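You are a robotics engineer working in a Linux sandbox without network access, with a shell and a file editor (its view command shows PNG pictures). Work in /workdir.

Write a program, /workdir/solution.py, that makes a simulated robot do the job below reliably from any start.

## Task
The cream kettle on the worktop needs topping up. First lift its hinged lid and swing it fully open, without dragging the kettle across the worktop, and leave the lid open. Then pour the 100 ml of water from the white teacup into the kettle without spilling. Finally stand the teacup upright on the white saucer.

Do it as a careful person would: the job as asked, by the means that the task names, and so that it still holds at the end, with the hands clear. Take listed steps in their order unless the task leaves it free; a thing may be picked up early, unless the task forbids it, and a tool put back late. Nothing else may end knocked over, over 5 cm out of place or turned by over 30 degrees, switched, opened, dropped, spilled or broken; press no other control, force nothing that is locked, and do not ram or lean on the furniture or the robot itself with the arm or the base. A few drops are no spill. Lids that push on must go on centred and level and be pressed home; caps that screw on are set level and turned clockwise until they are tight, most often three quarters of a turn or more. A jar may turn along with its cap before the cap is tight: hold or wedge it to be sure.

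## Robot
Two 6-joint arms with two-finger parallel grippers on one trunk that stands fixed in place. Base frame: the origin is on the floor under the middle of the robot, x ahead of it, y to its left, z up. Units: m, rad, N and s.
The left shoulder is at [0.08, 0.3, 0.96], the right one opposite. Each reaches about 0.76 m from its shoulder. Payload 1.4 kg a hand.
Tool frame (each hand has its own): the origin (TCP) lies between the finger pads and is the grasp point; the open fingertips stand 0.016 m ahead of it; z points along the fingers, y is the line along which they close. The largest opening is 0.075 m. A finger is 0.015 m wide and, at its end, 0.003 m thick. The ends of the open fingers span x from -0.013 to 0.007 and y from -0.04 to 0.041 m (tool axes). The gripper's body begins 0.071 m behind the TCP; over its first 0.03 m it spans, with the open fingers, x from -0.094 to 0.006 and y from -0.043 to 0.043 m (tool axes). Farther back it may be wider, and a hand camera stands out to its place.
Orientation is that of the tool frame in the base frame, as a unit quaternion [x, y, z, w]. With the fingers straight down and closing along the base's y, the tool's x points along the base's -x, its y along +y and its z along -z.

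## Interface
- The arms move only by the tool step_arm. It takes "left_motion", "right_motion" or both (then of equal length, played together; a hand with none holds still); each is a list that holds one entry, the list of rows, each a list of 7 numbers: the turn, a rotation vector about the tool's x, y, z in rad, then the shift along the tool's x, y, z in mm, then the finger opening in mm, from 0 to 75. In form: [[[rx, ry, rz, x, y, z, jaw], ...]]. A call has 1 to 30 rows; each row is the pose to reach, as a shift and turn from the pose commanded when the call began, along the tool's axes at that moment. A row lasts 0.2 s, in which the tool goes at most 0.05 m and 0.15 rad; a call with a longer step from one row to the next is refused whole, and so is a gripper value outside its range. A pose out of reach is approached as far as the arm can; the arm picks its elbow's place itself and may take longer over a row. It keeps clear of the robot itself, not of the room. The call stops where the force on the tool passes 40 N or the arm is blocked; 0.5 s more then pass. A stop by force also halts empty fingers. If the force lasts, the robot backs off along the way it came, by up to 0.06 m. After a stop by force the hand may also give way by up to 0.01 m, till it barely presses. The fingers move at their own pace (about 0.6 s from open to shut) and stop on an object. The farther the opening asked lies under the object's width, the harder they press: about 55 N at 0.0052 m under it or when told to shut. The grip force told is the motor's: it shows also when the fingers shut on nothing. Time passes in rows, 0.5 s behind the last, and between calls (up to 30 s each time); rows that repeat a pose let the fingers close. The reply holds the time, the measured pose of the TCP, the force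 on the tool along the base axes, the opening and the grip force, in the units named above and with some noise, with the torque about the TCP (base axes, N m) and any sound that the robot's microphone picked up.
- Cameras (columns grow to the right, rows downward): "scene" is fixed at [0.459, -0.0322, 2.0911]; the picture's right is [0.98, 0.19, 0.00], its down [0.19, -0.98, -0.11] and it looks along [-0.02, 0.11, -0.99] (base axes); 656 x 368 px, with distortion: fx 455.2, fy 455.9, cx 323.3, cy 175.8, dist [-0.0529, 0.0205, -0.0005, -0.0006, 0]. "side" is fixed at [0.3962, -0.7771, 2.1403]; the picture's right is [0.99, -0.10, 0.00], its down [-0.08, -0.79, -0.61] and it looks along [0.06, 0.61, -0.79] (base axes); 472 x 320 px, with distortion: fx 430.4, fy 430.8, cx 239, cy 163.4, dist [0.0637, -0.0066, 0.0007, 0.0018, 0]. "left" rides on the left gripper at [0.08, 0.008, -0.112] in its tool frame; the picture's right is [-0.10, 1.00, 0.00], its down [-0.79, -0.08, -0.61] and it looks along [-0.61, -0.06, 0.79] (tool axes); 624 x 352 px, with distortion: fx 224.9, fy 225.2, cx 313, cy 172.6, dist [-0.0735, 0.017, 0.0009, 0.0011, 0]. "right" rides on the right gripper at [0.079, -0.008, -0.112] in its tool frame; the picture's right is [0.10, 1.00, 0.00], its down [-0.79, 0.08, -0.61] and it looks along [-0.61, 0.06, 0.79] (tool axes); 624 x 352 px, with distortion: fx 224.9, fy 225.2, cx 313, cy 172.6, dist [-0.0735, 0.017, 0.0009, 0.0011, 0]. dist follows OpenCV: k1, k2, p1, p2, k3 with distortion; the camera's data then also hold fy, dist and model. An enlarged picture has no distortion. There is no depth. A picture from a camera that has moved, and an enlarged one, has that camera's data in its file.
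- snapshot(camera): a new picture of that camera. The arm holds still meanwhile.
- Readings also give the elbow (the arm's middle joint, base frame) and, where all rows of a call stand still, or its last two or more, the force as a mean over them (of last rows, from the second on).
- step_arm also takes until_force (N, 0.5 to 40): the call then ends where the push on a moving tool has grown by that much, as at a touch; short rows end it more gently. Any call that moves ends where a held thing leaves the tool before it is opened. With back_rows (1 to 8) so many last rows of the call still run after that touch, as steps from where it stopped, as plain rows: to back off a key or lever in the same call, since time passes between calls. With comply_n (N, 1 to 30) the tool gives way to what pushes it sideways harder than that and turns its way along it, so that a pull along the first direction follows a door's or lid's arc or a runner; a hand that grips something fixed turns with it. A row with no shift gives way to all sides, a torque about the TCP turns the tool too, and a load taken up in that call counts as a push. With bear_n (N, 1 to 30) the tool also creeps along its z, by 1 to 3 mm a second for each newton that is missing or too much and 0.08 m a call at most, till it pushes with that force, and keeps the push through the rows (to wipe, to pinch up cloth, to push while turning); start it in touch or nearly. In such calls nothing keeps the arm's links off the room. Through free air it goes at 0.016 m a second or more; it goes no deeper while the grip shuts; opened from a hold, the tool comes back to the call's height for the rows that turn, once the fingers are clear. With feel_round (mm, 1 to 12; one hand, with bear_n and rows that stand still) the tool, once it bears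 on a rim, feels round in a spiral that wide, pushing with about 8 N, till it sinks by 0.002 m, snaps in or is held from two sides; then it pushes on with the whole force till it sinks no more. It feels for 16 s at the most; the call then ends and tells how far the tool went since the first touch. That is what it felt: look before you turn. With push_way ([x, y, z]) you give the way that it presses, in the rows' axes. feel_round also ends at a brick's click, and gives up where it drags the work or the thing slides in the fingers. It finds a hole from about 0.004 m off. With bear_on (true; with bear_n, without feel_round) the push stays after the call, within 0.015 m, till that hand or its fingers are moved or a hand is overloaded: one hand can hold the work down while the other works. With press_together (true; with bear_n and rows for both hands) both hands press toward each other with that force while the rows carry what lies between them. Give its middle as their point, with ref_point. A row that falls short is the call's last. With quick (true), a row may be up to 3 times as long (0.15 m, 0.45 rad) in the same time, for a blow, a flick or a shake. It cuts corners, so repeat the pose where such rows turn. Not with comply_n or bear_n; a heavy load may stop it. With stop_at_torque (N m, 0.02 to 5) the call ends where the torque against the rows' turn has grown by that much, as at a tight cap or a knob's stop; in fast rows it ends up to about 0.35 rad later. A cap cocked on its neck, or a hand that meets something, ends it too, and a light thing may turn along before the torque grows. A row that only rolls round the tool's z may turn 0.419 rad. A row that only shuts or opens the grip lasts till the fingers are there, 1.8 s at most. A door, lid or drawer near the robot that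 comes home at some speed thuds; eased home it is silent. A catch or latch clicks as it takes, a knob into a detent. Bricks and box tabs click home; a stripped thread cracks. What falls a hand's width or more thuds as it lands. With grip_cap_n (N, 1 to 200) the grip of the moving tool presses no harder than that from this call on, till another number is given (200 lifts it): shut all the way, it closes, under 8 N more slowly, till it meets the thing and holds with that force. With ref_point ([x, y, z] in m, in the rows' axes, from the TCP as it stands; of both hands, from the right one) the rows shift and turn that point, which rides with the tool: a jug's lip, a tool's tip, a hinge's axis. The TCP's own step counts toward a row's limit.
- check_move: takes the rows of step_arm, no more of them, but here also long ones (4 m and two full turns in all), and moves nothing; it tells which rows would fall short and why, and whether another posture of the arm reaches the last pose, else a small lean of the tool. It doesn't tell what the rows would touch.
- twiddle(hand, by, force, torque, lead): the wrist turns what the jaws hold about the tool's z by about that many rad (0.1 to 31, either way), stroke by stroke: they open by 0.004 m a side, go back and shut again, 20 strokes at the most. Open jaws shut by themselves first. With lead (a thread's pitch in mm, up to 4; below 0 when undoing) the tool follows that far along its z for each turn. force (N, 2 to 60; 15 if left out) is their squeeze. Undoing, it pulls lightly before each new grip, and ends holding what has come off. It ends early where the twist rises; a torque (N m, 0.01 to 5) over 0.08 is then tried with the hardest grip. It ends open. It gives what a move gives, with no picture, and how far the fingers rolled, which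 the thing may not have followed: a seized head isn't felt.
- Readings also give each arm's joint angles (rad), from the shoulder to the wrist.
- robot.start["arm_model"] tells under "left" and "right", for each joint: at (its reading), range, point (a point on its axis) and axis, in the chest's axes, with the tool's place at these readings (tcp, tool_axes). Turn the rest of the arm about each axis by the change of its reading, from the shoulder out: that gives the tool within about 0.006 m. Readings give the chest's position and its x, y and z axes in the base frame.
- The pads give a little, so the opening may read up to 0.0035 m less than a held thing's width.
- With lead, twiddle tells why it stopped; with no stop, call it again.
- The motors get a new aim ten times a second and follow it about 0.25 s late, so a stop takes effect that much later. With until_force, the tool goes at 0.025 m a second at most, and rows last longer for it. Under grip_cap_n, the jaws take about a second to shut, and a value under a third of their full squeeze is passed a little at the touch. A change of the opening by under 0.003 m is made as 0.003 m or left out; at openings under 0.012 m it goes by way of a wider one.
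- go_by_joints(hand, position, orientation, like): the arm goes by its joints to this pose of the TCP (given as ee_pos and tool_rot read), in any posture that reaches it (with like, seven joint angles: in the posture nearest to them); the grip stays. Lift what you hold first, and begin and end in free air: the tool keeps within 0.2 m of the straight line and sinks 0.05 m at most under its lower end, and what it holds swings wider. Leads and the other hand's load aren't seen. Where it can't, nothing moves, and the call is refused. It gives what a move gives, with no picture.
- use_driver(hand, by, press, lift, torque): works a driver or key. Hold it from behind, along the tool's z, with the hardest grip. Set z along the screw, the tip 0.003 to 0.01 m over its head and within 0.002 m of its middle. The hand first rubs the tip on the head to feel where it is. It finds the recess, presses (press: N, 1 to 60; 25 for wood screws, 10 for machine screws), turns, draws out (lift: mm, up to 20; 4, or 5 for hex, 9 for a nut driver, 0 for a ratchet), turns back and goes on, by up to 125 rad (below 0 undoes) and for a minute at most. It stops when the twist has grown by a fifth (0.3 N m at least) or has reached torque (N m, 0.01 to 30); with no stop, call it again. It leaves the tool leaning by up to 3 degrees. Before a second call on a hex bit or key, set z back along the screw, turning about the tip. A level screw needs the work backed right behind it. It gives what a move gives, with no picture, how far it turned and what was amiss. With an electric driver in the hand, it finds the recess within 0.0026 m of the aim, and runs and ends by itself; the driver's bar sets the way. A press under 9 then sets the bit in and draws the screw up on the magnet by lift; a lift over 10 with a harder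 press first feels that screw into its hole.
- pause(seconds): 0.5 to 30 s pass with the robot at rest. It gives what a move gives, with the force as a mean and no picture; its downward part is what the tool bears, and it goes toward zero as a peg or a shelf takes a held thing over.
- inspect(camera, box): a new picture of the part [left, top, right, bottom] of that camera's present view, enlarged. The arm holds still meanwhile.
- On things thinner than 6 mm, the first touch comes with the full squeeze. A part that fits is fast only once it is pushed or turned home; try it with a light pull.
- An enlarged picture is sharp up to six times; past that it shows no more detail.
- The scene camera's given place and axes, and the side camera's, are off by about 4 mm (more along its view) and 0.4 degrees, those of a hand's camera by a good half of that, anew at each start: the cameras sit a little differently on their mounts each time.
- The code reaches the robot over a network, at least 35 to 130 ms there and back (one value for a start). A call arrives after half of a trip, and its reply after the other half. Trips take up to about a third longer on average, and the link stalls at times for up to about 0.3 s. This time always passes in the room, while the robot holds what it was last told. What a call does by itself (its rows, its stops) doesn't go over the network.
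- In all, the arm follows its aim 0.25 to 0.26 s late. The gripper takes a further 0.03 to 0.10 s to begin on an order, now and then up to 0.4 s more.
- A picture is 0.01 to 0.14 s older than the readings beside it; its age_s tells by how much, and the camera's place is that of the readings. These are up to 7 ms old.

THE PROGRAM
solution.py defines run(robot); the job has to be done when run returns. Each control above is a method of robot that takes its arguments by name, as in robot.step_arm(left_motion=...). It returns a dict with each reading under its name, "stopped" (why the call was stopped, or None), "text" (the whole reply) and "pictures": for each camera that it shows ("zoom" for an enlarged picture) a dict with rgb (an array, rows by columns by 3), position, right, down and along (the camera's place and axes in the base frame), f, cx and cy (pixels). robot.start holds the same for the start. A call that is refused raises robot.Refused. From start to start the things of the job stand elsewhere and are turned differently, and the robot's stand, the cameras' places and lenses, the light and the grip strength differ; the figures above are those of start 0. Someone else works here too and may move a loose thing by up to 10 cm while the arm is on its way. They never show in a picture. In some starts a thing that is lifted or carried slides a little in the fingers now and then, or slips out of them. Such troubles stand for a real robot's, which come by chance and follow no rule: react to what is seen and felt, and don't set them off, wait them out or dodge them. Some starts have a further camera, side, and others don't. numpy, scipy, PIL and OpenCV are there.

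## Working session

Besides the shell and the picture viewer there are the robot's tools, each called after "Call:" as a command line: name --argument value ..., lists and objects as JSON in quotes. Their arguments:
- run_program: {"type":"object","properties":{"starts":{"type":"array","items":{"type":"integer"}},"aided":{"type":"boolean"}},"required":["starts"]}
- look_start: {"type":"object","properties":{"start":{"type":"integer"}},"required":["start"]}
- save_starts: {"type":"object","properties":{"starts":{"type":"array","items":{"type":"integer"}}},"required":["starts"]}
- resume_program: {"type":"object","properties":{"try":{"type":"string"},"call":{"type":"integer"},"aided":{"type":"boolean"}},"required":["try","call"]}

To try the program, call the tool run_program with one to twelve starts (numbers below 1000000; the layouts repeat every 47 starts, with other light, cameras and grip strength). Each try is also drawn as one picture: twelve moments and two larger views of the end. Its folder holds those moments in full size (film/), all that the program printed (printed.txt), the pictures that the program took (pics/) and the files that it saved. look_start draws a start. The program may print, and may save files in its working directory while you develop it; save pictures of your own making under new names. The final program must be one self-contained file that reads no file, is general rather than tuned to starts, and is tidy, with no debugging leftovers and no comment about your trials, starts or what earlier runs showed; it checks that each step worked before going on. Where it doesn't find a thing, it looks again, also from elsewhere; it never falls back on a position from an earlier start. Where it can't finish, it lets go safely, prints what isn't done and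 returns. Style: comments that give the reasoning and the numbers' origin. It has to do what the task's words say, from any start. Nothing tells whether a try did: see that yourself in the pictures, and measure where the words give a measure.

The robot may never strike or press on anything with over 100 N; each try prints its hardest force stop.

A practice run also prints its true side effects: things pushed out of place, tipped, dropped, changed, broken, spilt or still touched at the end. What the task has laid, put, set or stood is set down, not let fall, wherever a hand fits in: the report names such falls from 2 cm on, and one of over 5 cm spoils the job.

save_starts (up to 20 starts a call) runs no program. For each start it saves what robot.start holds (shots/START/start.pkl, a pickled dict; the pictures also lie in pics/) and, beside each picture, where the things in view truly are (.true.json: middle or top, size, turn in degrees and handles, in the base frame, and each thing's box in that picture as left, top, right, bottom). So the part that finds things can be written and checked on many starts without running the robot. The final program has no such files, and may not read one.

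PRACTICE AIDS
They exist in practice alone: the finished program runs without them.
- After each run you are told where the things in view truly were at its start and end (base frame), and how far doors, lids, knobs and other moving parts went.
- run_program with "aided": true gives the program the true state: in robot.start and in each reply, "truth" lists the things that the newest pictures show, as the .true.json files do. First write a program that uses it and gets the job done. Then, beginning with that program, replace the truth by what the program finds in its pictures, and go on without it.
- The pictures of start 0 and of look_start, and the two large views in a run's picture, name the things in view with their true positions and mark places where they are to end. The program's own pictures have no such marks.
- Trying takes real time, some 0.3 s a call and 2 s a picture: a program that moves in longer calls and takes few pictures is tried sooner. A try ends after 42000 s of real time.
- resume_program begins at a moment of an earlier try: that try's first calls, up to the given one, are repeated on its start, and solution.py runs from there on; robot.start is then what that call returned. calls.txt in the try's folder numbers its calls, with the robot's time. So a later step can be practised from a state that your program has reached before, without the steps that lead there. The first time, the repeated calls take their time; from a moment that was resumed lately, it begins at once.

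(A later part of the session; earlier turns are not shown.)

```bash
cd /workdir && cat src/e_rig.py dev/ex.py dev/exlib.py
```

```text
# ---------------------------------------------------------------------------- the robot

# N m for 1 rad, from how far each joint gave way under the forces that the robot reported.
JOINT_STIFFNESS = np.array([80.0, 80.0, 80.0, 10.0, 10.0, 10.0])
FULL_SQUEEZE = 200      # lifts the cap on the grip


class Setback(Exception):
    """A step didn't work; the message says why."""


def timed(path, clock, times):
    return np.stack([np.interp(times, clock, joint) for joint in np.transpose(path)], -1)


class Rig:
    """The robot's calls, in terms of joint paths, true poses and pictures."""

    def __init__(self, robot):
        self.robot, self.reading, self.sight = robot, robot.start, Sight()
        self.jaw = {hand: JAW_OPEN for hand in SIDE}
        self.fixed_cameras = [c for c in ("scene", "side") if c in robot.start["pictures"]]

    def joints(self, hand):
        return np.delete(np.array(self.reading[hand + "_joint angles"], float), 2)

    def tool(self, hand):
        return self.sight.arm(hand, self.joints(hand))[0]

    def width(self, hand):
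        return self.reading[hand + "_width"]

    def note(self, reply):
        if "left_joint angles" in reply and "right_joint angles" in reply:
            self.reading = reply
        return reply

    def wrap(self, camera, data):
        return Picture(camera, data, {h: self.joints(h) for h in SIDE}, {h: self.width(h) for h in SIDE})

    def snapshot(self, camera):
        return self.wrap(camera, self.note(self.robot.snapshot(camera=camera))["pictures"][camera])

    def close_up(self, camera, point, radius):
        """A fixed camera's enlarged picture of a ball round point; None if that's out of its view."""
        whole = self.wrap(camera, self.robot.start["pictures"][camera])
        uv, depth = whole.pixels(self.sight.camera(whole), np.asarray(point)[None])
        half = radius * whole.focal[0] / depth[0]
        if not whole.inside(uv[0], 0):
            return None
        box = np.r_[np.maximum(uv[0] - half, 0), np.minimum(uv[0] + half, whole.size)]
        reply = self.note(self.robot.inspect(camera=camera, box=[int(round(v)) for v in box]))
        return self.wrap(camera, reply["pictures"]["zoom"])

    def send(self, moves, **options):
        """moves gives each hand's poses and the pose from which they count. Rows count from the last
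        command, so counting from the measured pose keeps the lead that sag and friction need."""
        for hand, (poses, origin) in moves.items():
            steps = inverse(origin) @ poses
            jaw = np.full(len(steps), 1000 * self.jaw[hand])
            options[hand + "_motion"] = [np.c_[to_vector(steps[:, :3, :3]), 1000 * steps[:, :3, 3], jaw].tolist()]
        stopped = self.note(self.robot.step_arm(**options))["stopped"]
        if stopped:
            raise Setback("the arm stopped (%s)" % stopped)

    def follow(self, hand, path, speed=0.2, spin=0.6, start=None):
        """Run along a joint path from start, or from where the arm is, easing in and out."""
        path = np.r_[[self.joints(hand) if start is None else start], path]
        poses = forward(hand, path)[0]
        distance, angle = gap(poses[:-1], poses[1:])
        clock = np.r_[0, np.cumsum(np.maximum(distance / speed, angle / spin) + 1e-6)]
        # Rows last 0.2 s; the pace rises over the first three of a call and falls over its last three.
        calls = int(clock[-1] / 0.2 / 26) + 1
        count = int(np.ceil(clock[-1] / calls / 0.2)) + 3
        pace = np.minimum(np.minimum(np.arange(1, count + 1), np.arange(count, 0, -1)), 4.0)
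        origin = poses[0]
        for call in range(calls):
            times = (call + np.cumsum(pace) / pace.sum()) * clock[-1] / calls
            rows = forward(hand, timed(path, clock, times))[0]
            self.send({hand: (rows, origin)})
            origin = rows[-1]

    def play(self, keys):
        """Take both hands as fast as rows allow through joint commands; the first are the present ones."""
        poses = {hand: forward(hand, q)[0] for hand, q in keys.items()}
        distance, angle = np.max([gap(p[:-1], p[1:]) for p in poses.values()], 0)
        clock = np.r_[0, np.cumsum(np.maximum(distance / 0.045, angle / 0.135) // 1 + 1)]
        times = np.arange(1, clock[-1] + 1)
        self.send({hand: (forward(hand, timed(q, clock, times))[0], poses[hand][0]) for hand, q in keys.items()})

    def readings(self, hand, poses):
        q, space = self.sight.readings_for(hand, poses)
        if space.min() < -0.3:
            raise Setback("the %s arm can't reach that far" % hand)
        return q

    def glide(self, hand, pose, speed=0.06, spin=0.35):
        """Go straight to a true tool pose."""
        self.follow(hand, self.readings(hand, between(self.tool(hand), pose, 12)[1:]), speed, spin)

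    def settle(self, hand, pose, within=0.0015, tries=4):
        """Friction leaves the tool some millimetres short; ask for the rest until it is there."""
        for _ in range(tries):
            distance, angle = gap(self.tool(hand), pose)
            if distance < within and angle < deg(2):
                break
            self.glide(hand, pose)

    def lead(self, hand, force=(0, 0, 0), at=(0, 0, 0), torque=(0, 0, 0)):
        """How far the joints' command has to lead for the hand to exert a torque, and a force at a point
        of its tool frame. Leading in the joints, unlike along the force, adds no sideways push."""
        q = self.joints(hand)
        tool, nudged = forward(hand, q)[0], forward(hand, q + 1e-6 * np.eye(6))[0]
        slopes = np.c_[nudged[:, :3, 3] - tool[:3, 3], to_vector(nudged[:, :3, :3] @ tool[:3, :3].T)] / 1e-6
        return slopes @ np.r_[force, torque + np.cross(tool[:3, :3] @ at, force)] / JOINT_STIFFNESS

    def lean(self, hand, force, at=(0, 0, 0)):
        self.follow(hand, np.linspace(0, 1, 8)[1:, None] * self.lead(hand, force, at) + self.joints(hand), 0.05, 0.3)

    def set_jaw(self, hand, jaw, squeeze=FULL_SQUEEZE):
        if jaw != self.jaw[hand]:
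            self.jaw[hand] = jaw
            self.send({hand: (np.tile(np.eye(4), (6, 1, 1)), np.eye(4))}, grip_cap_n=squeeze)

def experiment(robot):
    job=revive(robot); JOB[0]=job
    hand,holder='left','right'; grip=np.array([deg(240),deg(93),0]); hold=ON_SPOUT; self=job
    T0={h:job.tool(h) for h in SIDE}
    kettle, shut = self.sight.pose("kettle"), self.tool(hand)
    side=np.sign(np.sin(grip[0]))
    def angles():
        v=np.degrees(to_vector(shut[:3,:3].T@self.tool(hand)[:3,:3])); return 'pitch %.1f roll %.1f Tq %s'%(v[1],v[2],np.round(shut[:3,:3].T@job.reading[hand+'_ft_torque'],2))
    def about(R): return shut@shift(KNOB_IN_HAND)@frame(R)@shift(-KNOB_IN_HAND)
    print((inverse(kettle)@about(rot(Y,-deg(7))))[:3,2], 'y in kettle',(inverse(kettle)@shut)[:3,1])
    for a in (2,4,6,8,10,12):
        self.follow(hand,self.readings(hand,np.array([about(rot(Y,-deg(a-1))),about(rot(Y,-deg(a)))])),0.03,0.2,start=self.readings(hand,about(rot(Y,-deg(a-2)))))
        print(a,angles(),end=' '); status(job,'',T0)
    job.snapshot('left'); job.close_up('side',kettle[:3,3]+0.2*Z,0.1); job.close_up('scene',kettle[:3,3]+0.2*Z,0.1); job.snapshot('right')
    rear=np.sign((inverse(kettle)@shut)[0,1])
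    pull=self.lead(hand, Z, KNOB_IN_HAND); pry=pull-self.lead(hand,Z,[0.006,0.025*rear,-0.05])
    twist=self.lead(hand, torque=0.4*side*kettle[:3,:3]@heading(grip[0]))
    through = carry(inverse(self.tool(holder)) @ kettle, hold.through[None])[0]
    press, rest = self.lead(holder, -Z, through), self.joints(holder)
    resting = rest + self.lead(holder, -RESTING * Z); last=self.joints(hand)
    for Q,F in ((5,3),(10,3),(15,3),(20,3),(20,5),(22,7),(22,9)):
        base=self.readings(hand,about(shut[:3,:3].T@self.tool(hand)[:3,:3]))
        taut=base+twist+2*pull+3*pry; hard=base+twist+F*pull+Q*pry; down=rest+max(8,0.5*Q+F)*press
        try: self.play({hand:[last,taut]+4*[hard]+[taut,taut],holder:[resting]+6*[down]+[resting]})
        except Setback as e: print(e); status(job,F,T0); return
        last=taut
        print(Q,F,angles(),end=' '); status(job,'',T0)
        if self.tool(hand)[2,3]-shut[2,3]>0.007: break

def truth(job):
    r=job.note(job.robot.snapshot(camera='scene')); T={t['name']:t for t in r['truth']}
    l,k=T.get('kettle lid',{}),T.get('kettle',{})
    return 'lid %s piv %s tilt %s yaw %s'%(l.get('now'),l.get('pivot'),k.get('tilt'),k.get('yaw'))
def status(job,tag,T0):
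    K=job.sight.pose('kettle')[:3,:3]
    print(tag,*['%s d%s F%s'%(h[0],np.round(1000*K.T@(job.tool(h)-T0[h])[:3,3]).astype(int),np.round(K.T@job.reading[h+'_contact_force']).astype(int)) for h in SIDE],'w%.0f'%(1000*max(job.width(h) for h in SIDE)),truth(job))
def wrench_lead(job,hand,f,t=np.zeros(3),q=None,at=None):
    q = job.joints(hand) if q is None else q
    tool, nudged = forward(hand, q)[0], forward(hand, q + 1e-6 * np.eye(6))[0]
    slopes = np.c_[nudged[:, :3, 3] - tool[:3, 3], to_vector(nudged[:, :3, :3] @ tool[:3, :3].T)] / 1e-6
    if at is not None: t=t+np.cross(tool[:3,:3]@at,f)
    return slopes @ np.r_[f, t] / JOINT_STIFFNESS
def pulses(job,hand,way,pre,forces,extra=4.0,at=FINGERTIP,twist=0.55,quick=False,htorque=0.0):
    o=other(hand); K=job.sight.pose('kettle')[:3,:3]; T0={h:job.tool(h) for h in SIDE}
    q0={h:job.joints(h) for h in SIDE}
    up=wrench_lead(job,hand,Z,at=KNOB_IN_HAND); tw=wrench_lead(job,hand,0*Z,twist*K[:,1]); dn=wrench_lead(job,o,K@way,htorque*K[:,1],at=at)
    print('leads',up,tw,dn,q0)
    now={hand:0*up,o:pre*dn}; tw0=tw
    for F in forces:
        D=max(F+extra,8)
        tw=tw0*(1+to_vector(job.tool(hand)[:3,:3]@T0[hand][:3,:3].T)@K[:,1]*10/twist*np.array([0,0,0,0,0,1]))
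        keys=[(now[hand],now[o]),(3*up+tw,D*dn),(F*up+tw,D*dn),None,None,None,(3*up+tw,D*dn),(3*up+tw,6*dn)]
        rows={hand:[],o:[]}; last=keys[0]
        for i,k in enumerate(keys[1:]):
            k=k or last
            n=1
            for h,a,b in zip((hand,o),last,k):
                d,an=gap(forward(h,q0[h]+a)[0],forward(h,q0[h]+b)[0]); m=3 if quick and i==5 else 1; n=max(n,int(max(d/0.045,an/0.135)/m)+1)
            for h,a,b in zip((hand,o),last,k): rows[h]+=list(np.linspace(a,b,n+1)[1:])
            last=k
        try: job.send({h:(forward(h,q0[h]+np.array(rows[h]))[0],forward(h,q0[h]+now[h])[0]) for h in SIDE},**({'quick':True} if quick else {}))
        except Setback as e: print(e); status(job,F,T0); return
        now={hand:last[0],o:last[1]}
        print('%.1f'%np.degrees(to_vector(job.tool(hand)[:3,:3]@T0[hand][:3,:3].T)@K[:,1]),end=' '); status(job,'%.1f'%F,T0)
        if job.tool(hand)[2,3]-T0[hand][2,3]>0.0055: break
    job.send({h:(forward(h,q0[h]+np.linspace(now[h],now[h]*(h==o),4))[0],forward(h,q0[h]+now[h])[0]) for h in SIDE}); status(job,'relax',T0)
```

```bash
cd /workdir && cat src/f_scout.py src/d_m_cup_plans.py
```

```text
# ---------------------------------------------------------------------------- finding and reaching

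WORK_AREA = (0.33, -0.58), (0.86, 0.56)     # the part of the worktop that the arms can serve
CLEAR_DEPTH = 0.42      # farther behind its front edge stand bottles and a dish as wide and white as the cup
HEIGHT = {"kettle": 0.2, "cup": CUP_TOP, "saucer": SAUCER_TOP}
EXTENT = {"kettle": 0.17, "cup": 0.09, "saucer": 0.11}
# Least share of a thing's outline that has to lie on edges; white on white shows weaker ones.
SUPPORT = {"kettle": 0.48, "cup": 0.38, "saucer": 0.38}
LEAST_OUTLINE = 60      # pixels
SURPRISE = 4.0          # standard deviations; a fit that needs more means that the thing was moved


class Scout(Rig):
    """Finds the things, keeps checking on them, and brings a hand to them."""

    def __init__(self, robot):
        super().__init__(robot)
        self.last_aim = None
        self.way_out = dict.fromkeys(SIDE)      # opening, shift and force that free a hand from its work

    def room(self, hand):
        return Room(self.sight, hand, self.joints(other(hand)), self.jaw[other(hand)])

    # ---- looking

    def accept(self, picture, thing, others=()):
        """Take a picture into the estimate if it shows thing where that is believed to be. Gives None
        if too little of it is in view to tell. The other things help where they fit, too."""
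        things = [thing] + [t for t in others if t != thing]
        while True:
            mean, cov, support, surprise = self.sight.fit(picture, things)
            misfits = [t for t in things[1:] if support[t][1] >= LEAST_OUTLINE and support[t][0] < SUPPORT[t]]
            shown = bool(support[thing][0] >= SUPPORT[thing] and surprise < SURPRISE)
            if not misfits and (shown or len(things) == 1):
                break
            things = [t for t in things if t not in misfits] if misfits else [thing]
        if support[thing][1] < LEAST_OUTLINE:
            return None
        if shown:
            self.sight.mean, self.sight.cov = mean, cov
        return shown

    def close_ups(self, thing):
        for camera in self.fixed_cameras:
            picture = self.close_up(camera, self.sight.pose(thing)[:3, 3] + HEIGHT[thing] / 2 * Z, EXTENT[thing])
            if picture:
                yield picture

    def confirm(self, thing, fresh=False):
        """Whether the fixed cameras' enlarged pictures show a standing thing where it is believed to be;
        None if it is hidden from them."""
        seen, verdicts = [], []
        for picture in self.close_ups(thing):
            if fresh and not seen:
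                # A whole picture gives the place only roughly.
                spot = self.sight.pose(thing)[:2, 3]
                pose = self.sight.search(picture, thing, spot - 0.02, spot + 0.02, count=1)[0][1]
                self.sight.put(thing, pose, six(0.008, 0, 0, 0.1))
            verdicts.append(self.accept(picture, thing))
            seen += [picture] * bool(verdicts[-1])
        if thing == "cup" and seen:
            here, best = self.face_handle(seen, 10, fresh)
            for picture in seen if best > here + 10 else ():
                self.accept(picture, thing)
            return bool(best > 8) or not fresh       # a dish of the same size has no handle
        return True if seen else False if False in verdicts else None

    def face_handle(self, pictures, margin, fresh=False):
        """A fit can't find the cup's thin handle from far off, so try it all the way round. Gives the
        marks where it is believed and the best ones; if these lead by margin, the estimate turns."""
        turns = deg(np.arange(0, 360, 2))
        marks, lengths = sum(self.sight.handle_marks(picture, turns) for picture in pictures)
        # A handle that was seen before gets the benefit of the doubt as far as it is hidden now.
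        here = marks[[-1, 0, 1]].max() + (not fresh) * 0.2 * max(lengths[marks.argmax()] - lengths[0], 0)
        if marks.max() > here + margin:
            self.sight.put("cup", self.sight.pose("cup") @ frame(rot(Z, turns[marks.argmax()])), six(0.003, 0, 0, 0.03))
        return here, marks.max()

    def overviews(self):
        """Whole pictures: of the fixed cameras, then of each free hand from over the worktop's front."""
        for camera in self.fixed_cameras * 2:
            yield self.snapshot(camera)
        for hand, side in SIDE.items():
            if hand != self.sight.holder:
                for azimuth in (0.3, -0.6):
                    self.follow(hand, np.linspace(self.joints(hand), self.readings(hand, frame(
                        aim(azimuth * side, 1.15, 0), [0.3, 0.3 * side, 1.2])), 20))
                    picture = self.snapshot(hand)
                    self.follow(hand, np.linspace(self.joints(hand), PARK[hand], 20))
                    yield picture

    def find(self, thing, full=False):
        """Make sure where a standing thing is, and search for it if it isn't where it was."""
        if thing in self.sight.base:
            self.sight.loosen(thing, six(0.002, 0, 0, 0.03))
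            if self.confirm(thing):
                return
        low, high = np.array(WORK_AREA)
        if thing != "kettle":
            high[0] = self.sight.edge + CLEAR_DEPTH
        for picture in self.overviews():
            for _, pose in self.sight.search(picture, thing, low, high, full=full):
                self.sight.put(thing, pose, six(0.03 if picture.camera in SIDE else 0.01, 0, 0, 0.1))
                if self.confirm(thing, fresh=True) or (picture.camera in SIDE and self.accept(picture, thing)):
                    return
        raise Setback("the %s wasn't found" % thing)

    def watch(self, hand, thing, needed=True):
        """Correct the estimate by the hand's own view of the thing that it is coming to."""
        self.sight.loosen(thing, six(0.0015, 0, 0, 0.02))
        picture = self.snapshot(hand)
        verdict = self.accept(picture, thing, self.sight.base)
        if verdict is False or (needed and not verdict):
            # A view against a dark or cream background may be poor, so the fixed cameras decide.
            if not self.confirm(thing):
                raise Setback("the %s isn't where it was" % thing)
            self.sight.loosen((hand, "play"), 2 * Sight.PLAY)
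            verdict = self.accept(picture, thing, self.sight.base)
        if thing == "cup" and verdict and np.diff(self.face_handle([picture], 25)) > 25:
            raise Setback("the cup isn't turned as it was")

    # ---- moving

    def route(self, hand, goal):
        """Joint path to a tool pose, with the cup if the hand holds it."""
        if self.sight.holder == hand:
            held = self.sight.pose("cup")
            path = cup_route(self.room(hand), held, self.tool(hand) @ held, goal @ held)
        else:
            path = free_route(self.room(hand), self.joints(hand), self.readings(hand, goal), self.jaw[hand])
        if path is None:
            raise Setback("the %s arm found no free way" % hand)
        return path

    def travel(self, hand, goal, look):
        """Go to the pose that goal() gives, with a look from a hand's breadth away and one on arrival."""
        # Water sloshes little at 0.1 m/s.
        pace = (0.1, 0.35) if self.sight.holder == hand else (0.18, 0.6)
        self.last_aim = (hand, self.readings(hand, goal()))
        for short in (0.22, 0.09):
            path = self.route(hand, goal())
            far = np.flatnonzero(gap(self.sight.arm(hand, path)[0], goal())[0] > short)
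            if len(far) > 3:
                self.follow(hand, path[:far[-1] + 1], *pace)
                look(False)
        self.follow(hand, self.route(hand, goal()), 0.08, 0.35)
        look(True)
        self.settle(hand, goal(), within=0.004)

    def reach(self, hand, thing, start, goal, jaw):
        """Bring the hand by way of start to goal, both in the thing's frame."""
        self.set_jaw(hand, jaw)
        self.travel(hand, lambda: self.sight.pose(thing) @ start, lambda needed: self.watch(hand, thing, needed))
        self.way_out[hand] = (jaw, self.sight.pose(thing)[:3, :3] @ (start - goal)[:3, 3], None)
        for pose in between(start, goal, 8)[[2, 5]]:
            self.settle(hand, self.sight.pose(thing) @ pose, within=0.003, tries=2)
            self.watch(hand, thing)
        self.settle(hand, self.sight.pose(thing) @ goal, tries=5)
        if gap(self.tool(hand), self.sight.pose(thing) @ goal)[0] > 0.006:
            raise Setback("the %s hand didn't get to the %s" % (hand, thing))

    def leave(self, hand):
        """Let go, and back off the way that the hand came."""
        if self.way_out[hand]:
            (jaw, way, force), self.way_out[hand] = self.way_out[hand], None
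            if force is not None:
                self.lean(hand, force)
            self.set_jaw(hand, jaw)
            self.settle(hand, shift(way) @ self.tool(hand), within=0.01, tries=2)

    def park(self, hand):
        self.leave(hand)
        if np.abs(self.joints(hand) - PARK[hand]).max() > 0.25:
            self.follow(hand, self.route(hand, self.sight.arm(hand, PARK[hand])[0]))

    # ---- getting started

    def survey(self):
        """Clear the cameras' view, find everything, and let each hand learn its errors from the kettle."""
        if self.sight.edge is None:
            for hand in SIDE:
                if self.tool(hand)[2, 3] < WORKTOP + 0.09:
                    self.glide(hand, shift([-0.02, 0, 0.1]) @ self.tool(hand), speed=0.15)
                self.follow(hand, np.linspace(self.joints(hand), PARK[hand], 20))
        self.find("kettle")
        edges = (self.sight.front_edge(self.snapshot(camera)) for camera in self.fixed_cameras)
        self.sight.edge = next((edge for edge in edges if edge is not None), None)
        if self.sight.edge is None:
            raise Setback("the worktop's edge wasn't found")
        self.find("saucer")
        self.find("cup", full=True)
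        for hand, side in SIDE.items():
            # From two sides, and twice as far off as an uncorrected hand may be wrong.
            for axes, place in ((aim(-0.5 * side, 0.8, -0.6 * side), [-0.16, 0.1 * side, 0.29]),
                                (aim(-0.5 * side, 0.6, 0), [-0.2, 0.22 * side, 0.21])):
                shifts = block(*[np.arange(-0.21, 0.211, 0.03)] * 2, (0.0, 0.04))
                poses = frame(axes, self.sight.pose("kettle")[:3, 3] + place + shifts)
                _, space, clear = rate(self.room(hand), poses, self.jaw[hand])
                worth = np.minimum(space, 0.15) + 3 * np.minimum(clear, 0.05) - 0.3 * np.linalg.norm(shifts, axis=1)
                self.follow(hand, self.route(hand, poses[worth.argmax()]))
                self.watch(hand, "kettle")
            self.park(hand)


# ---------------------------------------------------------------------------- choosing how to handle the cup
# The cup is wider than the hand opens. It pours well only when held by its handle, which may point
# anywhere, so it is first turned or moved by the rim, one finger inside and one outside, where that
# is needed. "held" is always the cup's pose in the tool frame.

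RIM_JAW, CUP_HANDLE_JAW = 0.03, 0.036       # 12 mm or more to spare on each side
RIM_DEPTH = 0.021       # of the fingertip under the rim; the water stands about 26 mm under it
WALL_SLOPE = np.arctan2(CUP_R - CUP_PROFILE[-2][0], CUP_TOP - CUP_PROFILE[-2][1])
LIFT = 0.045            # straight up and down at each end of a carry
TURNS = deg(np.arange(0, 360, 15))
EXTRA_MOVE = 2.0        # the price of setting the cup down on the way, in the units of ease()
POUR_TILTS = deg([16, 30, 45, 60, 76, 93])      # the wall slopes down to the lip from 86 degrees on
DRY_TILT = deg(20)      # 100 ml reach the lip at about 34 degrees
MOUTH = np.array([-0.004, 0.0, KETTLE_TOP])     # the middle of what the open lid leaves free

# The tool's pose in the cup's frame and the pose it comes from, the opening on the way, the least
# and most that the shut jaws should read, the steps of TURNS round the cup at which it may be used.
Grip = namedtuple("Grip", "tool start jaw width places price")


def rim_grip(side, tilt):
    height = CUP_TOP - RIM_DEPTH + 0.016 * np.cos(tilt) + 0.006 * np.sin(tilt)
    tool = frame(rot(Y, WALL_SLOPE) @ aim(side * np.pi / 2, tilt, 0.0), [CUP_R - 0.003, 0.0, height])
    balls = hand_balls(RIM_JAW)
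    spare = (to_cup_handle(carry(frame(rot(Z, TURNS)) @ tool, balls[:, :3])) - balls[:, 3]).min(-1)
    return Grip(tool, raised(tool, LIFT), RIM_JAW, (0.001, 0.012), np.flatnonzero(spare > 0.012), 0.3)


def handle_grip(tilt, price):
    """The handle lies between the pads, and the fingers end 3 mm from the wall."""
    tool = frame(aim(np.pi, tilt, 0.0), [0.0635, 0.0, 0.047])
    return Grip(tool, backed(tool, STAND_OFF), CUP_HANDLE_JAW, (0.007, 0.015), np.array([0]), price)


# Flatter fingers reach farther over the kettle. Beyond 59 degrees the hand's camera would meet the
# worktop, so the two flattest grips work only where it hangs over the front edge.
POURING_GRIPS = [handle_grip(deg(tilt), price) for tilt, price in ((48, 0.0), (59, 0.0), (75, 0.3), (86, 1.2))]
CUP_GRIPS = POURING_GRIPS + [rim_grip(side, deg(tilt)) for side in (1, -1) for tilt in (26, 40, 52)]


def standing_cost(room, cups, tool, grip):
    """Cost of the hand's being at the pose tool on cups that stand at these poses, of coming there and
    of lifting them."""
    worth = np.full(cups.shape[:-2], 2.0)
    for pose in (tool, raised(tool, LIFT), tool @ inverse(grip.tool) @ grip.start):
        alive = np.isfinite(worth)
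        worth[alive] = np.minimum(worth[alive], ease(room, cups[alive] @ pose, grip.jaw))
    return 2.0 - worth


class CupPlan:
    """The cheapest chains of picks and set-downs, by value iteration over places and headings.
    The first place is where the cup stands or was taken from, the second the saucer."""

    def __init__(self, sight, cup, pour_costs=None):
        self.rooms = {hand: Room(sight, hand) for hand in SIDE}
        for room in self.rooms.values():
            room.poses.pop("cup", None)
        # Free places lie well on the worktop, in front of what stands at its back and short of the sink.
        feet = block(sight.edge + np.array([0.065, 0.1, 0.14, 0.18, 0.22]), np.arange(-0.3, 0.31, 0.05), (WORKTOP,))
        feet = np.r_[[cup[:3, 3], well(sight)], feet]
        stands = frame(rot(Z, np.arctan2(cup[1, 0], cup[0, 0]) + TURNS), feet[:, None])
        spare = room.distance(carry(stands, CUP_BALLS[:, :3]), ("worktop",)) - CUP_BALLS[:, 3]
        crowding = np.where(spare.min(-1) > 0.022, 12 * np.maximum(0.045 - spare.min(-1), 0), np.inf)
        crowding[1] = 0.0
        keep = np.isfinite(crowding).any(1) | (np.arange(len(feet)) == 0)
        self.stands, self.crowding = stands[keep], crowding[keep]
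        self.ways = [(hand, kind, standing_cost(self.rooms[hand], self.stands, grip.tool, grip))
                     for hand in SIDE for kind, grip in enumerate(CUP_GRIPS)]
        self.cost = np.full(self.crowding.shape, np.inf)
        self.cost[1] = 0.0
        onward = self.iterate({}, self.crowding)
        if pour_costs:
            # The full cup stays off the saucer; a pour also pays for the way on from it to the saucer.
            self.cost[:] = self.crowding[1] = np.inf
            self.iterate({key: cost + onward[key + (0,)] for key, cost in pour_costs.items()}, self.crowding)

    def iterate(self, endings, crowding):
        """Fills cost, the price of the rest of the job from each stand, and picks, the ways to begin."""
        onward = {}
        for _ in range(3):
            self.picks = []
            for hand, kind, at in self.ways:
                for place in CUP_GRIPS[kind].places:
                    here, ending = np.roll(at, -place, 1), endings.get((hand, kind), np.inf)
                    rest = onward[hand, kind, place] = min(ending, EXTRA_MOVE + (here + crowding + self.cost).min())
                    total = here + CUP_GRIPS[kind].price + rest
                    self.cost = np.minimum(self.cost, total)
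                    self.picks += [(total[0, 0], hand, kind, place, rest == ending)] * bool(total[0, 0] < np.inf)
        self.picks.sort()
        return onward

    def set_downs(self, hand, grip, held, now):
        """Where to stand the held cup, best first; of two equal places the nearer one."""
        total = standing_cost(self.rooms[hand], self.stands, inverse(held), grip) + self.crowding + self.cost
        distance, angle = gap(self.stands, now)
        total += 2.0 * distance + 0.1 * angle
        order = np.argsort(total, axis=None)[:np.isfinite(total).sum()]
        return self.stands.reshape(-1, 4, 4)[order]


def well(sight):
    return sight.pose("saucer")[:3, 3] + WELL_FLOOR * Z


def pouring(kettle, way):
    """The cup's pose while it pours. A way is: its tilt, the lip's angle round the cup, the stream's
    direction, the shift (x, y) of where the stream lands, and the cup's height over the kettle."""
    way = np.asarray(way)
    tilt, lip, azimuth = way[..., 0], way[..., 1], way[..., 2]
    radii, heights = np.array(CUP_PROFILE).T
    hang = ((CUP_TOP - heights) * np.cos(tilt)[..., None] - (CUP_R - radii) * np.sin(tilt)[..., None]).max(-1)
    # The first drops run back along the cup's wall, so the lip is set a little beyond the middle.
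    place = carry(kettle, MOUTH[None])[0] + 0.004 * heading(azimuth) + way[..., 3:] + hang[..., None] * Z
    return (frame(rot(Z, azimuth) @ rot(Y, tilt) @ rot(Z, -lip), place)
            @ shift(-CUP_R * heading(lip) - CUP_TOP * Z))


def pour_stage(room, held, tilt, lip, azimuth):
    """For each lip and direction, the best way at this tilt, its joint readings and its cost."""
    kettle = room.poses["kettle"]
    inward = unit((ARM_FOOT * [1, SIDE[room.hand], 1] - kettle[:3, 3]) * [1, 1, 0])
    off_lid = -kettle[:3, 0]
    shifts = [(0, 0), (0.012, 0), (0, 0.012), (0.022, 0), (0.015, 0.015), (0, 0.022), (0.032, 0), (0.022, 0.022)]
    wet = tilt > DRY_TILT
    shifts += [(0.05, 0), (0.07, 0), (0.045, 0.03)] * (not wet)
    shifts = [a * inward + b * off_lid for a, b in shifts]
    aside = np.sign(inward @ kettle[:3, 1]) * kettle[:3, 1]
    shifts += [0.025 * aside, 0.05 * aside, 0.05 * aside + 0.03 * inward]
    shifts = [s + height * Z for s in shifts for height in (0.016, 0.028, 0.045)]
    shifts = [s for s in shifts if not wet or np.hypot(*s[:2]) < 0.0335]
    price = [(np.hypot(*s[:2]) / (0.028 if wet else 0.09)) ** 2 + 12 * (s[2] - 0.016) for s in shifts]
    ways, cost = np.zeros((len(lip), 6)), np.full(len(lip), np.inf)
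    for k in np.argsort(price):
        i = np.flatnonzero(cost > price[k] + 0.15)
        tried = np.c_[np.full(len(i), tilt), lip[i], azimuth[i], np.tile(shifts[k], (len(i), 1))]
        total = price[k] + 2.0 - ease(room, pouring(kettle, tried) @ inverse(held), PINCH, 0.008, cup=held)
        better = total < cost[i]
        ways[i[better]], cost[i[better]] = tried[better], total[better]
    ways, cost = ways[cost < np.inf], cost[cost < np.inf]
    return ways, room.sight.readings_for(room.hand, pouring(kettle, ways) @ inverse(held))[0], cost


def plan_pour(room, held):
    """The cost and the ways, one for each of POUR_TILTS, of the best pour with the cup held like this."""
    fingers = inverse(held)[:2, 3]
    lips = deg(np.arange(45, 316, 15))      # the water keeps off the handle and the fingers
    lips = lips[np.cos(lips - np.arctan2(fingers[1], fingers[0])) < np.cos(deg(44))]
    lip, azimuth = grid(lips, deg(np.arange(0, 360, 10)))
    paths = None
    for tilt in POUR_TILTS:
        ways, joints, cost = pour_stage(room, held, tilt, lip, azimuth)
        if paths is not None and len(ways):
            turn = (ways[:, None, 1:3] - paths[:, -1, 1:3] + np.pi) % (2 * np.pi) - np.pi
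            steps = np.abs(joints[:, None] - last_joints).max(-1)
            # A lip that wanders swirls the water, and a stream that swings is harder to aim.
            totals = last_cost + 1.5 * (turn ** 2).sum(-1) + 0.8 * steps ** 2 + np.where(steps > 0.9, np.inf, 0)
            source, rows = totals.argmin(1), np.arange(len(ways))
            ways[:, 1:3] = paths[source, -1, 1:3] + turn[rows, source]
            paths, cost = np.concatenate([paths[source], ways[:, None]], 1), cost + totals[rows, source]
        elif len(ways):
            paths = ways[:, None]
        if not np.isfinite(cost).any():
            return np.inf, None
        last_joints, last_cost = joints, cost
    return cost.min(), paths[cost.argmin()]
```

```bash
cd /workdir && cat dev/trace.py mk.sh all.sh t_dry.py t_lid.py; sed -n 1,90p src/a_geometry.py
```

```text
import pickle,time
np.set_printoptions(precision=3,suppress=True,linewidth=170)
LOG=[]; TR=open('trace.txt','w'); CALLS=[0]; DEPTH=[0]
def say(*a): print('%3d'%CALLS[0],' '*DEPTH[0],*a,file=TR,flush=True)
STATES={}; JOB=[None]; LASTS=[None]
def keep_state():
    j=JOB[0]
    if j is None: return
    S=j.sight; d={k:v for k,v in j.__dict__.items() if k not in('robot','reading','sight','grip')}
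    d['edge']=S.edge; d['grip']=j.grip and [i for i,g in enumerate(CUP_GRIPS) if g is j.grip][0]
    b=pickle.dumps((d,(S.mean,S.cov,S.base,S.holder,S.seen_at)))
    if b!=LASTS[0]: STATES[CALLS[0]]=LASTS[0]=b
_init=Job.__init__
def _i(self,robot): _init(self,robot); JOB[0]=self
Job.__init__=_i
class Counting:
    def __init__(s,r): s.r=r; s.start=r.start; s.Refused=r.Refused
    def __getattr__(s,n):
        def f(**k):
            keep_state(); out=getattr(s.r,n)(**k); CALLS[0]+=1; s.last=out
            ex=[l for l in out['text'].split('\n') if l and not l.startswith(('left_','right_','chest','stopped: None','time','taken')) and 'joints allow' not in l] if n in('step_arm','pause') else []
            if ex: say('   !',ex)
            return out
        return f
_wrap=Rig.wrap
def _w(self,camera,data):
    P=_wrap(self,camera,data); P.idx=-1
    if not any(data is d for d in self.robot.start['pictures'].values()):
        P.idx=len(LOG); S=self.sight
        d=dict(data); d['rgb']=cv2.imencode('.png',np.asarray(data['rgb'],np.uint8))[1]
        LOG.append(dict(cam=camera,pic=d,tag='',edge=S.edge,truth=self.robot.last.get('truth'),joints=P.joints,jaws=P.jaws,state=(S.mean.copy(),S.cov.astype(np.float64),dict(S.base),S.holder,dict(S.seen_at))))
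        P.truth=LOG[-1]['truth']
    return P
Rig.wrap=_w
_fit=Sight.fit
def _f(self,P,things):
    r=_fit(self,P,things); ex=''
    T={t['name']:t for t in getattr(P,'truth',None) or []}
    if 'kettle lid' in T and 'kettle' in things: ex+=' LID %.1f/%s %s'%(np.degrees(r[0][self.slot['lid']][0]),T['kettle lid']['now'],T['kettle lid']['pivot'])
    if 'teacup' in T and 'cup' in things:
        C=self.frames(P.joints,r[0])['cup']; ex+=' CUP err %s tilt %.0f/%s'%(np.round(1000*((C@[.013,0,.031,1])[:3]-T['teacup']['centre'])),np.degrees(np.arccos(min(C[2,2],1))),T['teacup']['tilt'])
    say('fit',P.idx,P.camera,' '.join('%s %.2f/%d'%(k,*v) for k,v in r[2].items() if v[1])+' z%.1f'%r[3]+ex); return r
Sight.fit=_f
def traced(cls,name,after=None):
    f=getattr(cls,name)
    def g(self,*a,**k):
        say(name,*[x for x in a if isinstance(x,str)]); DEPTH[0]+=1
        try:
            r=f(self,*a,**k)
            if after: say('=',after(self,r,*a))
            return r
        except Exception as e: say('RAISED',repr(e)); raise
        finally: DEPTH[0]-=1
    setattr(cls,name,g)
def _p(T): return '%s %.0f'%(T[:3,3],np.degrees(np.arctan2(T[1,0],T[0,0])))
traced(Scout,'find',lambda s,r,t:_p(s.sight.pose(t)))
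traced(Scout,'reach',lambda s,r,h,t,a,g,j:np.round(1000*(inverse(s.sight.pose(t))@s.tool(h)-g)[:3,3],1))
traced(Job,'hold_kettle',lambda s,r,h,hold,*a:((inverse(s.sight.pose('kettle'))@s.tool(h)@np.r_[hold.point,1])[:3],s.width(h)))
traced(Job,'take_cup',lambda s,r,p:(p.picks[0],s.width(s.sight.holder),s.sight.mean[s.sight.slot['cup']]))
traced(Job,'put_cup',lambda s,r,p:_p(s.cup()))
traced(Job,'lid_is_open',lambda s,r:r); traced(Job,'work_catch')
traced(Job,'swing',lambda s,r,*a:'%.1f'%np.degrees(s.sight.lid))
def _ka(self, hand):
    knob = (inverse(self.sight.pose('kettle')) @ self.tool(hand) @ np.r_[KNOB_IN_HAND, 1])[:3]
    return np.diff([np.arctan2(p[2], -p[0]) for p in (KNOB - HINGE, knob - HINGE)])[0]
Job.knob_angle=_ka
for n in ('survey','open_lid','unlatch','push_lid','pour','tip_cup','serve','lower_and_release','clear_hands','give_up'): traced(Job,n)
_ck=Job.check_knob
def _c(s,h):
    K=inverse(s.sight.pose('kettle')); ex=''
    if 'truth' in s.robot.start and SPY: s.robot.snapshot(camera='scene'); T={t['name']:t for t in s.robot.last['truth']}; l,k=T.get('kettle lid',{}),T.get('kettle',{}); ex='TRUE lid %s piv %s tilt %s yaw %s'%(l.get('now'),l.get('pivot'),k.get('tilt'),k.get('yaw'))
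    say('knob w%.0f'%(1000*s.width(h)),'a%.1f'%np.degrees(s.knob_angle(h)),*[np.round(1000*(K@s.tool(x))[:3,3]).astype(int) for x in (h,other(h))],'roll %.0f'%np.degrees(np.arcsin(s.tool(h)[2,1])),ex)
    _ck(s,h)
Job.check_knob=_c
_lean=Rig.lean
def _l(s,h,f,*at): a=s.tool(h); _lean(s,h,f,*at); say('lean',h,f,np.round(1000*(s.tool(h)-a)[:3,3],1))
Rig.lean=_l
_pu=plan_unlatching; _ps=plan_swing
def plan_unlatching(*a):
    p=_pu(*a); say('plan',p and (p[0],np.round(p[1]*[57.3,57.3,1]),p[2].name,p[3][:3,2])); return p
def plan_swing(*a):
    p=_ps(*a); say('plan',p and (p[0],p[1]*[57.3,57.3,1],'%.0f'%np.degrees(p[2]),p[3])); return p
_hm=Sight.handle_marks
def _h(s,P,t):
    mm=_hm(s,P,t); m=mm[0]; i=m.argmax(); far=np.abs((t-t[i]+np.pi)%(2*np.pi)-np.pi)>0.35
    say('marks',P.idx,P.camera,'now %.0f best %.0f at %.0f other %.0f'%(m[[-1,0,1]].max(),m[i],np.degrees(t[i]),m[far].max()),'len',mm[1][[0,i]]); return mm
Sight.handle_marks=_h
SPY=False
_run=run
def run(robot):
    try: (experiment if 'experiment' in globals() else _run)(Counting(robot))
    except Setback as e: print('SETBACK',e)
    finally: pickle.dump(LOG,open('log.pkl','wb')); pickle.dump(STATES,open('states.pkl','wb'))
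cat src/[a-y]_*.py > core.py; cp core.py solution.py; for f in "$@"; do cat dev/$f.py >> solution.py; done; python -m py_compile solution.py && python -c "import core"
export OMP_NUM_THREADS=1 OPENBLAS_NUM_THREADS=1
(python $1 $(seq 0 2 46) > /tmp/a.txt 2>&1 & python $1 $(seq 1 2 46) > /tmp/b.txt 2>&1; wait); cat /tmp/a.txt /tmp/b.txt | sort -n
"""Dry run of the whole job with perfect tracking and no pictures."""
from t_lid import *
import traceback
class Stub:
    class Refused(Exception): pass
    start={'pictures':{}}
    def pause(s,seconds): return {}
class Dry(Job):
    def __init__(s,n,moved=None):
        super().__init__(Stub()); S,edge=world(n); s.sight=S; s.true_edge=edge; s.log=[]; s.q={h:PARK[h].copy() for h in SIDE}; s.rows=0; s.low=9; s.jawfor=0.023; s.fixed_cameras=['x']
        if moved: moved(S,edge)
        S.front_edge=lambda p:edge
    def joints(s,h): return s.q[h]
    def width(s,h): return s.jaw[h] or s.jawfor
    def snapshot(s,c): return None
    def accept(s,*a): return None
    def find(s,*a,**k): pass
    def watch(s,h,thing,needed=True):
        if not needed: return
        s.views.append(thing)
    views=[]
    def watch_held(s,*a,**k): pass
    def lean(s,*a): pass
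    def work_catch(s,h,g,hold): s.log.append('U%s%d/%d-%s'%(h[0],*np.round(g[:2]*57.3),hold.name[0]))
    def lid_is_open(s): return s.sight.lid>deg(79)
    def push_lid(s,*a): s.log.append('push'); super().push_lid(*a)
    def take_cup(s,plan):
        if plan.picks: _,h,k,p,f=plan.picks[0]; s.jawfor=0.01; s.log.append('%s%d%s'%(h[0],k,'P'*bool(f)))
        super().take_cup(plan)
    def send(s,moves,**o):
        for h,(poses,origin) in moves.items():
            if np.allclose(origin,np.eye(4)): continue
            d,a=gap(np.r_[[origin],poses[:-1]],poses); assert len(poses)<=30 and d.max()<0.05 and a.max()<0.15,(len(poses),d.max(),a.max())
            q,sp=solve(h,poses); s.q[h]=q[-1]; s.rows+=len(poses)+4
            if sp.min()<-0.02: s.log.append('[lim %.2f]'%sp.min())
def dry(n,moved=None):
    t=time.time(); j=Dry(n,moved)
    for step in (j.survey,j.open_lid,j.pour,j.serve):
        try: step()
        except Setback as e: j.log.append('FAIL %s: %s'%(step.__name__,e)); break
        except Exception: j.log.append('CRASH '+traceback.format_exc()[-400:]); break
    print('%2d'%n,'%3.0fs cpu %3.0fs'%(j.rows*0.2,time.time()-t),*j.log,flush=True)
if __name__=='__main__':
    for n in [int(a) for a in sys.argv[1:]]: dry(n)
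from lib import *
from tab import truth
import time,sys
def world(s):
    S=Sight(); F=truth_frames(s)
    for t in PARTS: S.put(t,F[t],six(0,0,0,0))
    T=truth(s%47); edge=T['dishwasher power button']['centre'][0]-0.02 if 'dishwasher power button' in T else 0.4
    S.edge=edge; return S,edge
def ang(R):
    z=R[:3,2]; az=np.arctan2(z[1],z[0]); ti=np.arccos(-z[2]); r=aim(az,ti,0).T@R[:3,:3]
    return np.round(np.degrees([az,ti,np.arctan2(r[1,0],r[0,0])])).astype(int).tolist()
if __name__=='__main__':
  for s in [int(a) for a in sys.argv[1:]] or range(47):
    S,edge=world(s); K=S.pose('kettle'); t=time.time(); p=plan_unlatching(S); w=plan_swing(S)
    print('%2d'%s,np.round(K[:2,3],2),'%4.0f'%np.degrees(np.arctan2(K[1,0],K[0,0])),'%.1fs'%(time.time()-t),end=' ')
    print('NONE' if p is None else (p[0][0],np.round(p[1][:2]*57.3).astype(int).tolist(),p[2].name,ang(p[3]),round(float(p[3][0,3]),3)),end=' | ')
    print('NONE' if w is None else (w[0][0],np.round(w[1]*[57.3,57.3,100]).astype(int).tolist(),round(np.degrees(w[2])),'' if not w[3] else [np.round(p*[57.3,57.3,57.3,1e3,1e3]).astype(int).tolist() for p,_ in w[3]]))
"""Top up the kettle from the teacup, then stand the teacup on the saucer.

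The joint readings put the hands several degrees from where they really are, so one estimate
(class Sight) holds the places of the things together with the errors of joints and cameras, and
every picture improves it. The reach is short for this job, so each grip is chosen by trying many
against the arm's kinematics and a model of the room. Units: m, rad, N, in the base frame.
"""
from collections import namedtuple

import cv2
import numpy as np
from scipy.sparse.csgraph import dijkstra
from scipy.spatial.distance import cdist
from scipy.spatial.transform import Rotation

X, Y, Z = np.eye(3)
deg = np.radians


# ---------------------------------------------------------------------------- geometry

def unit(v):
    v = np.asarray(v, float)
    return v / np.maximum(np.linalg.norm(v, axis=-1, keepdims=True), 1e-12)


def rot(axis, angle):
    """Rotation matrices about unit axes; both arguments broadcast."""
    axis, angle = np.asarray(axis, float), np.asarray(angle, float)[..., None, None]
    k = np.cross(np.eye(3), axis[..., None, :])
    return np.eye(3) + np.sin(angle) * k + (1 - np.cos(angle)) * (k @ k)


def from_vector(v):
    return rot(unit(v), np.linalg.norm(v, axis=-1))


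def to_vector(R):
    return Rotation.from_matrix(R).as_rotvec()


def frame(R=np.eye(3), p=(0.0, 0.0, 0.0)):
    """4 x 4 poses from rotations and positions; both arguments broadcast."""
    R, p = np.asarray(R, float), np.asarray(p, float)
    T = np.zeros(np.broadcast_shapes(R.shape[:-2], p.shape[:-1]) + (4, 4))
    T[..., :3, :3], T[..., :3, 3], T[..., 3, 3] = R, p, 1.0
    return T


def shift(v):
    return frame(p=v)


def inverse(T):
    R = np.swapaxes(T[..., :3, :3], -1, -2)
    return frame(R, -(R @ T[..., :3, 3:])[..., 0])


def carry(T, points):
    """Points (n, 3) taken through poses (..., 4, 4)."""
    return points @ np.swapaxes(T[..., :3, :3], -1, -2) + T[..., None, :3, 3]


def small_pose(six):
    return frame(from_vector(six[3:]), six[:3])


def heading(angle):
    angle = np.asarray(angle, float)
    return np.stack([np.cos(angle), np.sin(angle), np.zeros_like(angle)], -1)


def aim(azimuth, tilt, roll):
    """Tool axes whose fingers lean by tilt from straight down toward azimuth."""
    return rot(Z, azimuth) @ rot(Y, np.pi - np.asarray(tilt)) @ rot(Z, roll)


def grid(*axes):
    return [a.ravel() for a in np.meshgrid(*axes, indexing="ij")]


# ---------------------------------------------------------------------------- the arms
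# Lengths, the forearm's bend and the joint ranges are those of robot.start["arm_model"], without
# its third joint, which doesn't move. The right arm is the left one mirrored.

SIDE = {"left": 1.0, "right": -1.0}
ARM_FOOT = np.array([0.06, 0.3, 0.96])
SHOULDER_OUT, UPPER_ARM, FOREARM, WRIST_LINK, FOREARM_BEND = 0.02, 0.264, 0.2522, 0.0741, 0.2402
WRIST_TO_TCP = np.array([0.044, 0.0, 0.1663])
CAMERA_STALK = np.array([[0.0, 0.0, -0.12], [0.087, 0.0, -0.12]])    # its ends, in the tool frame
```

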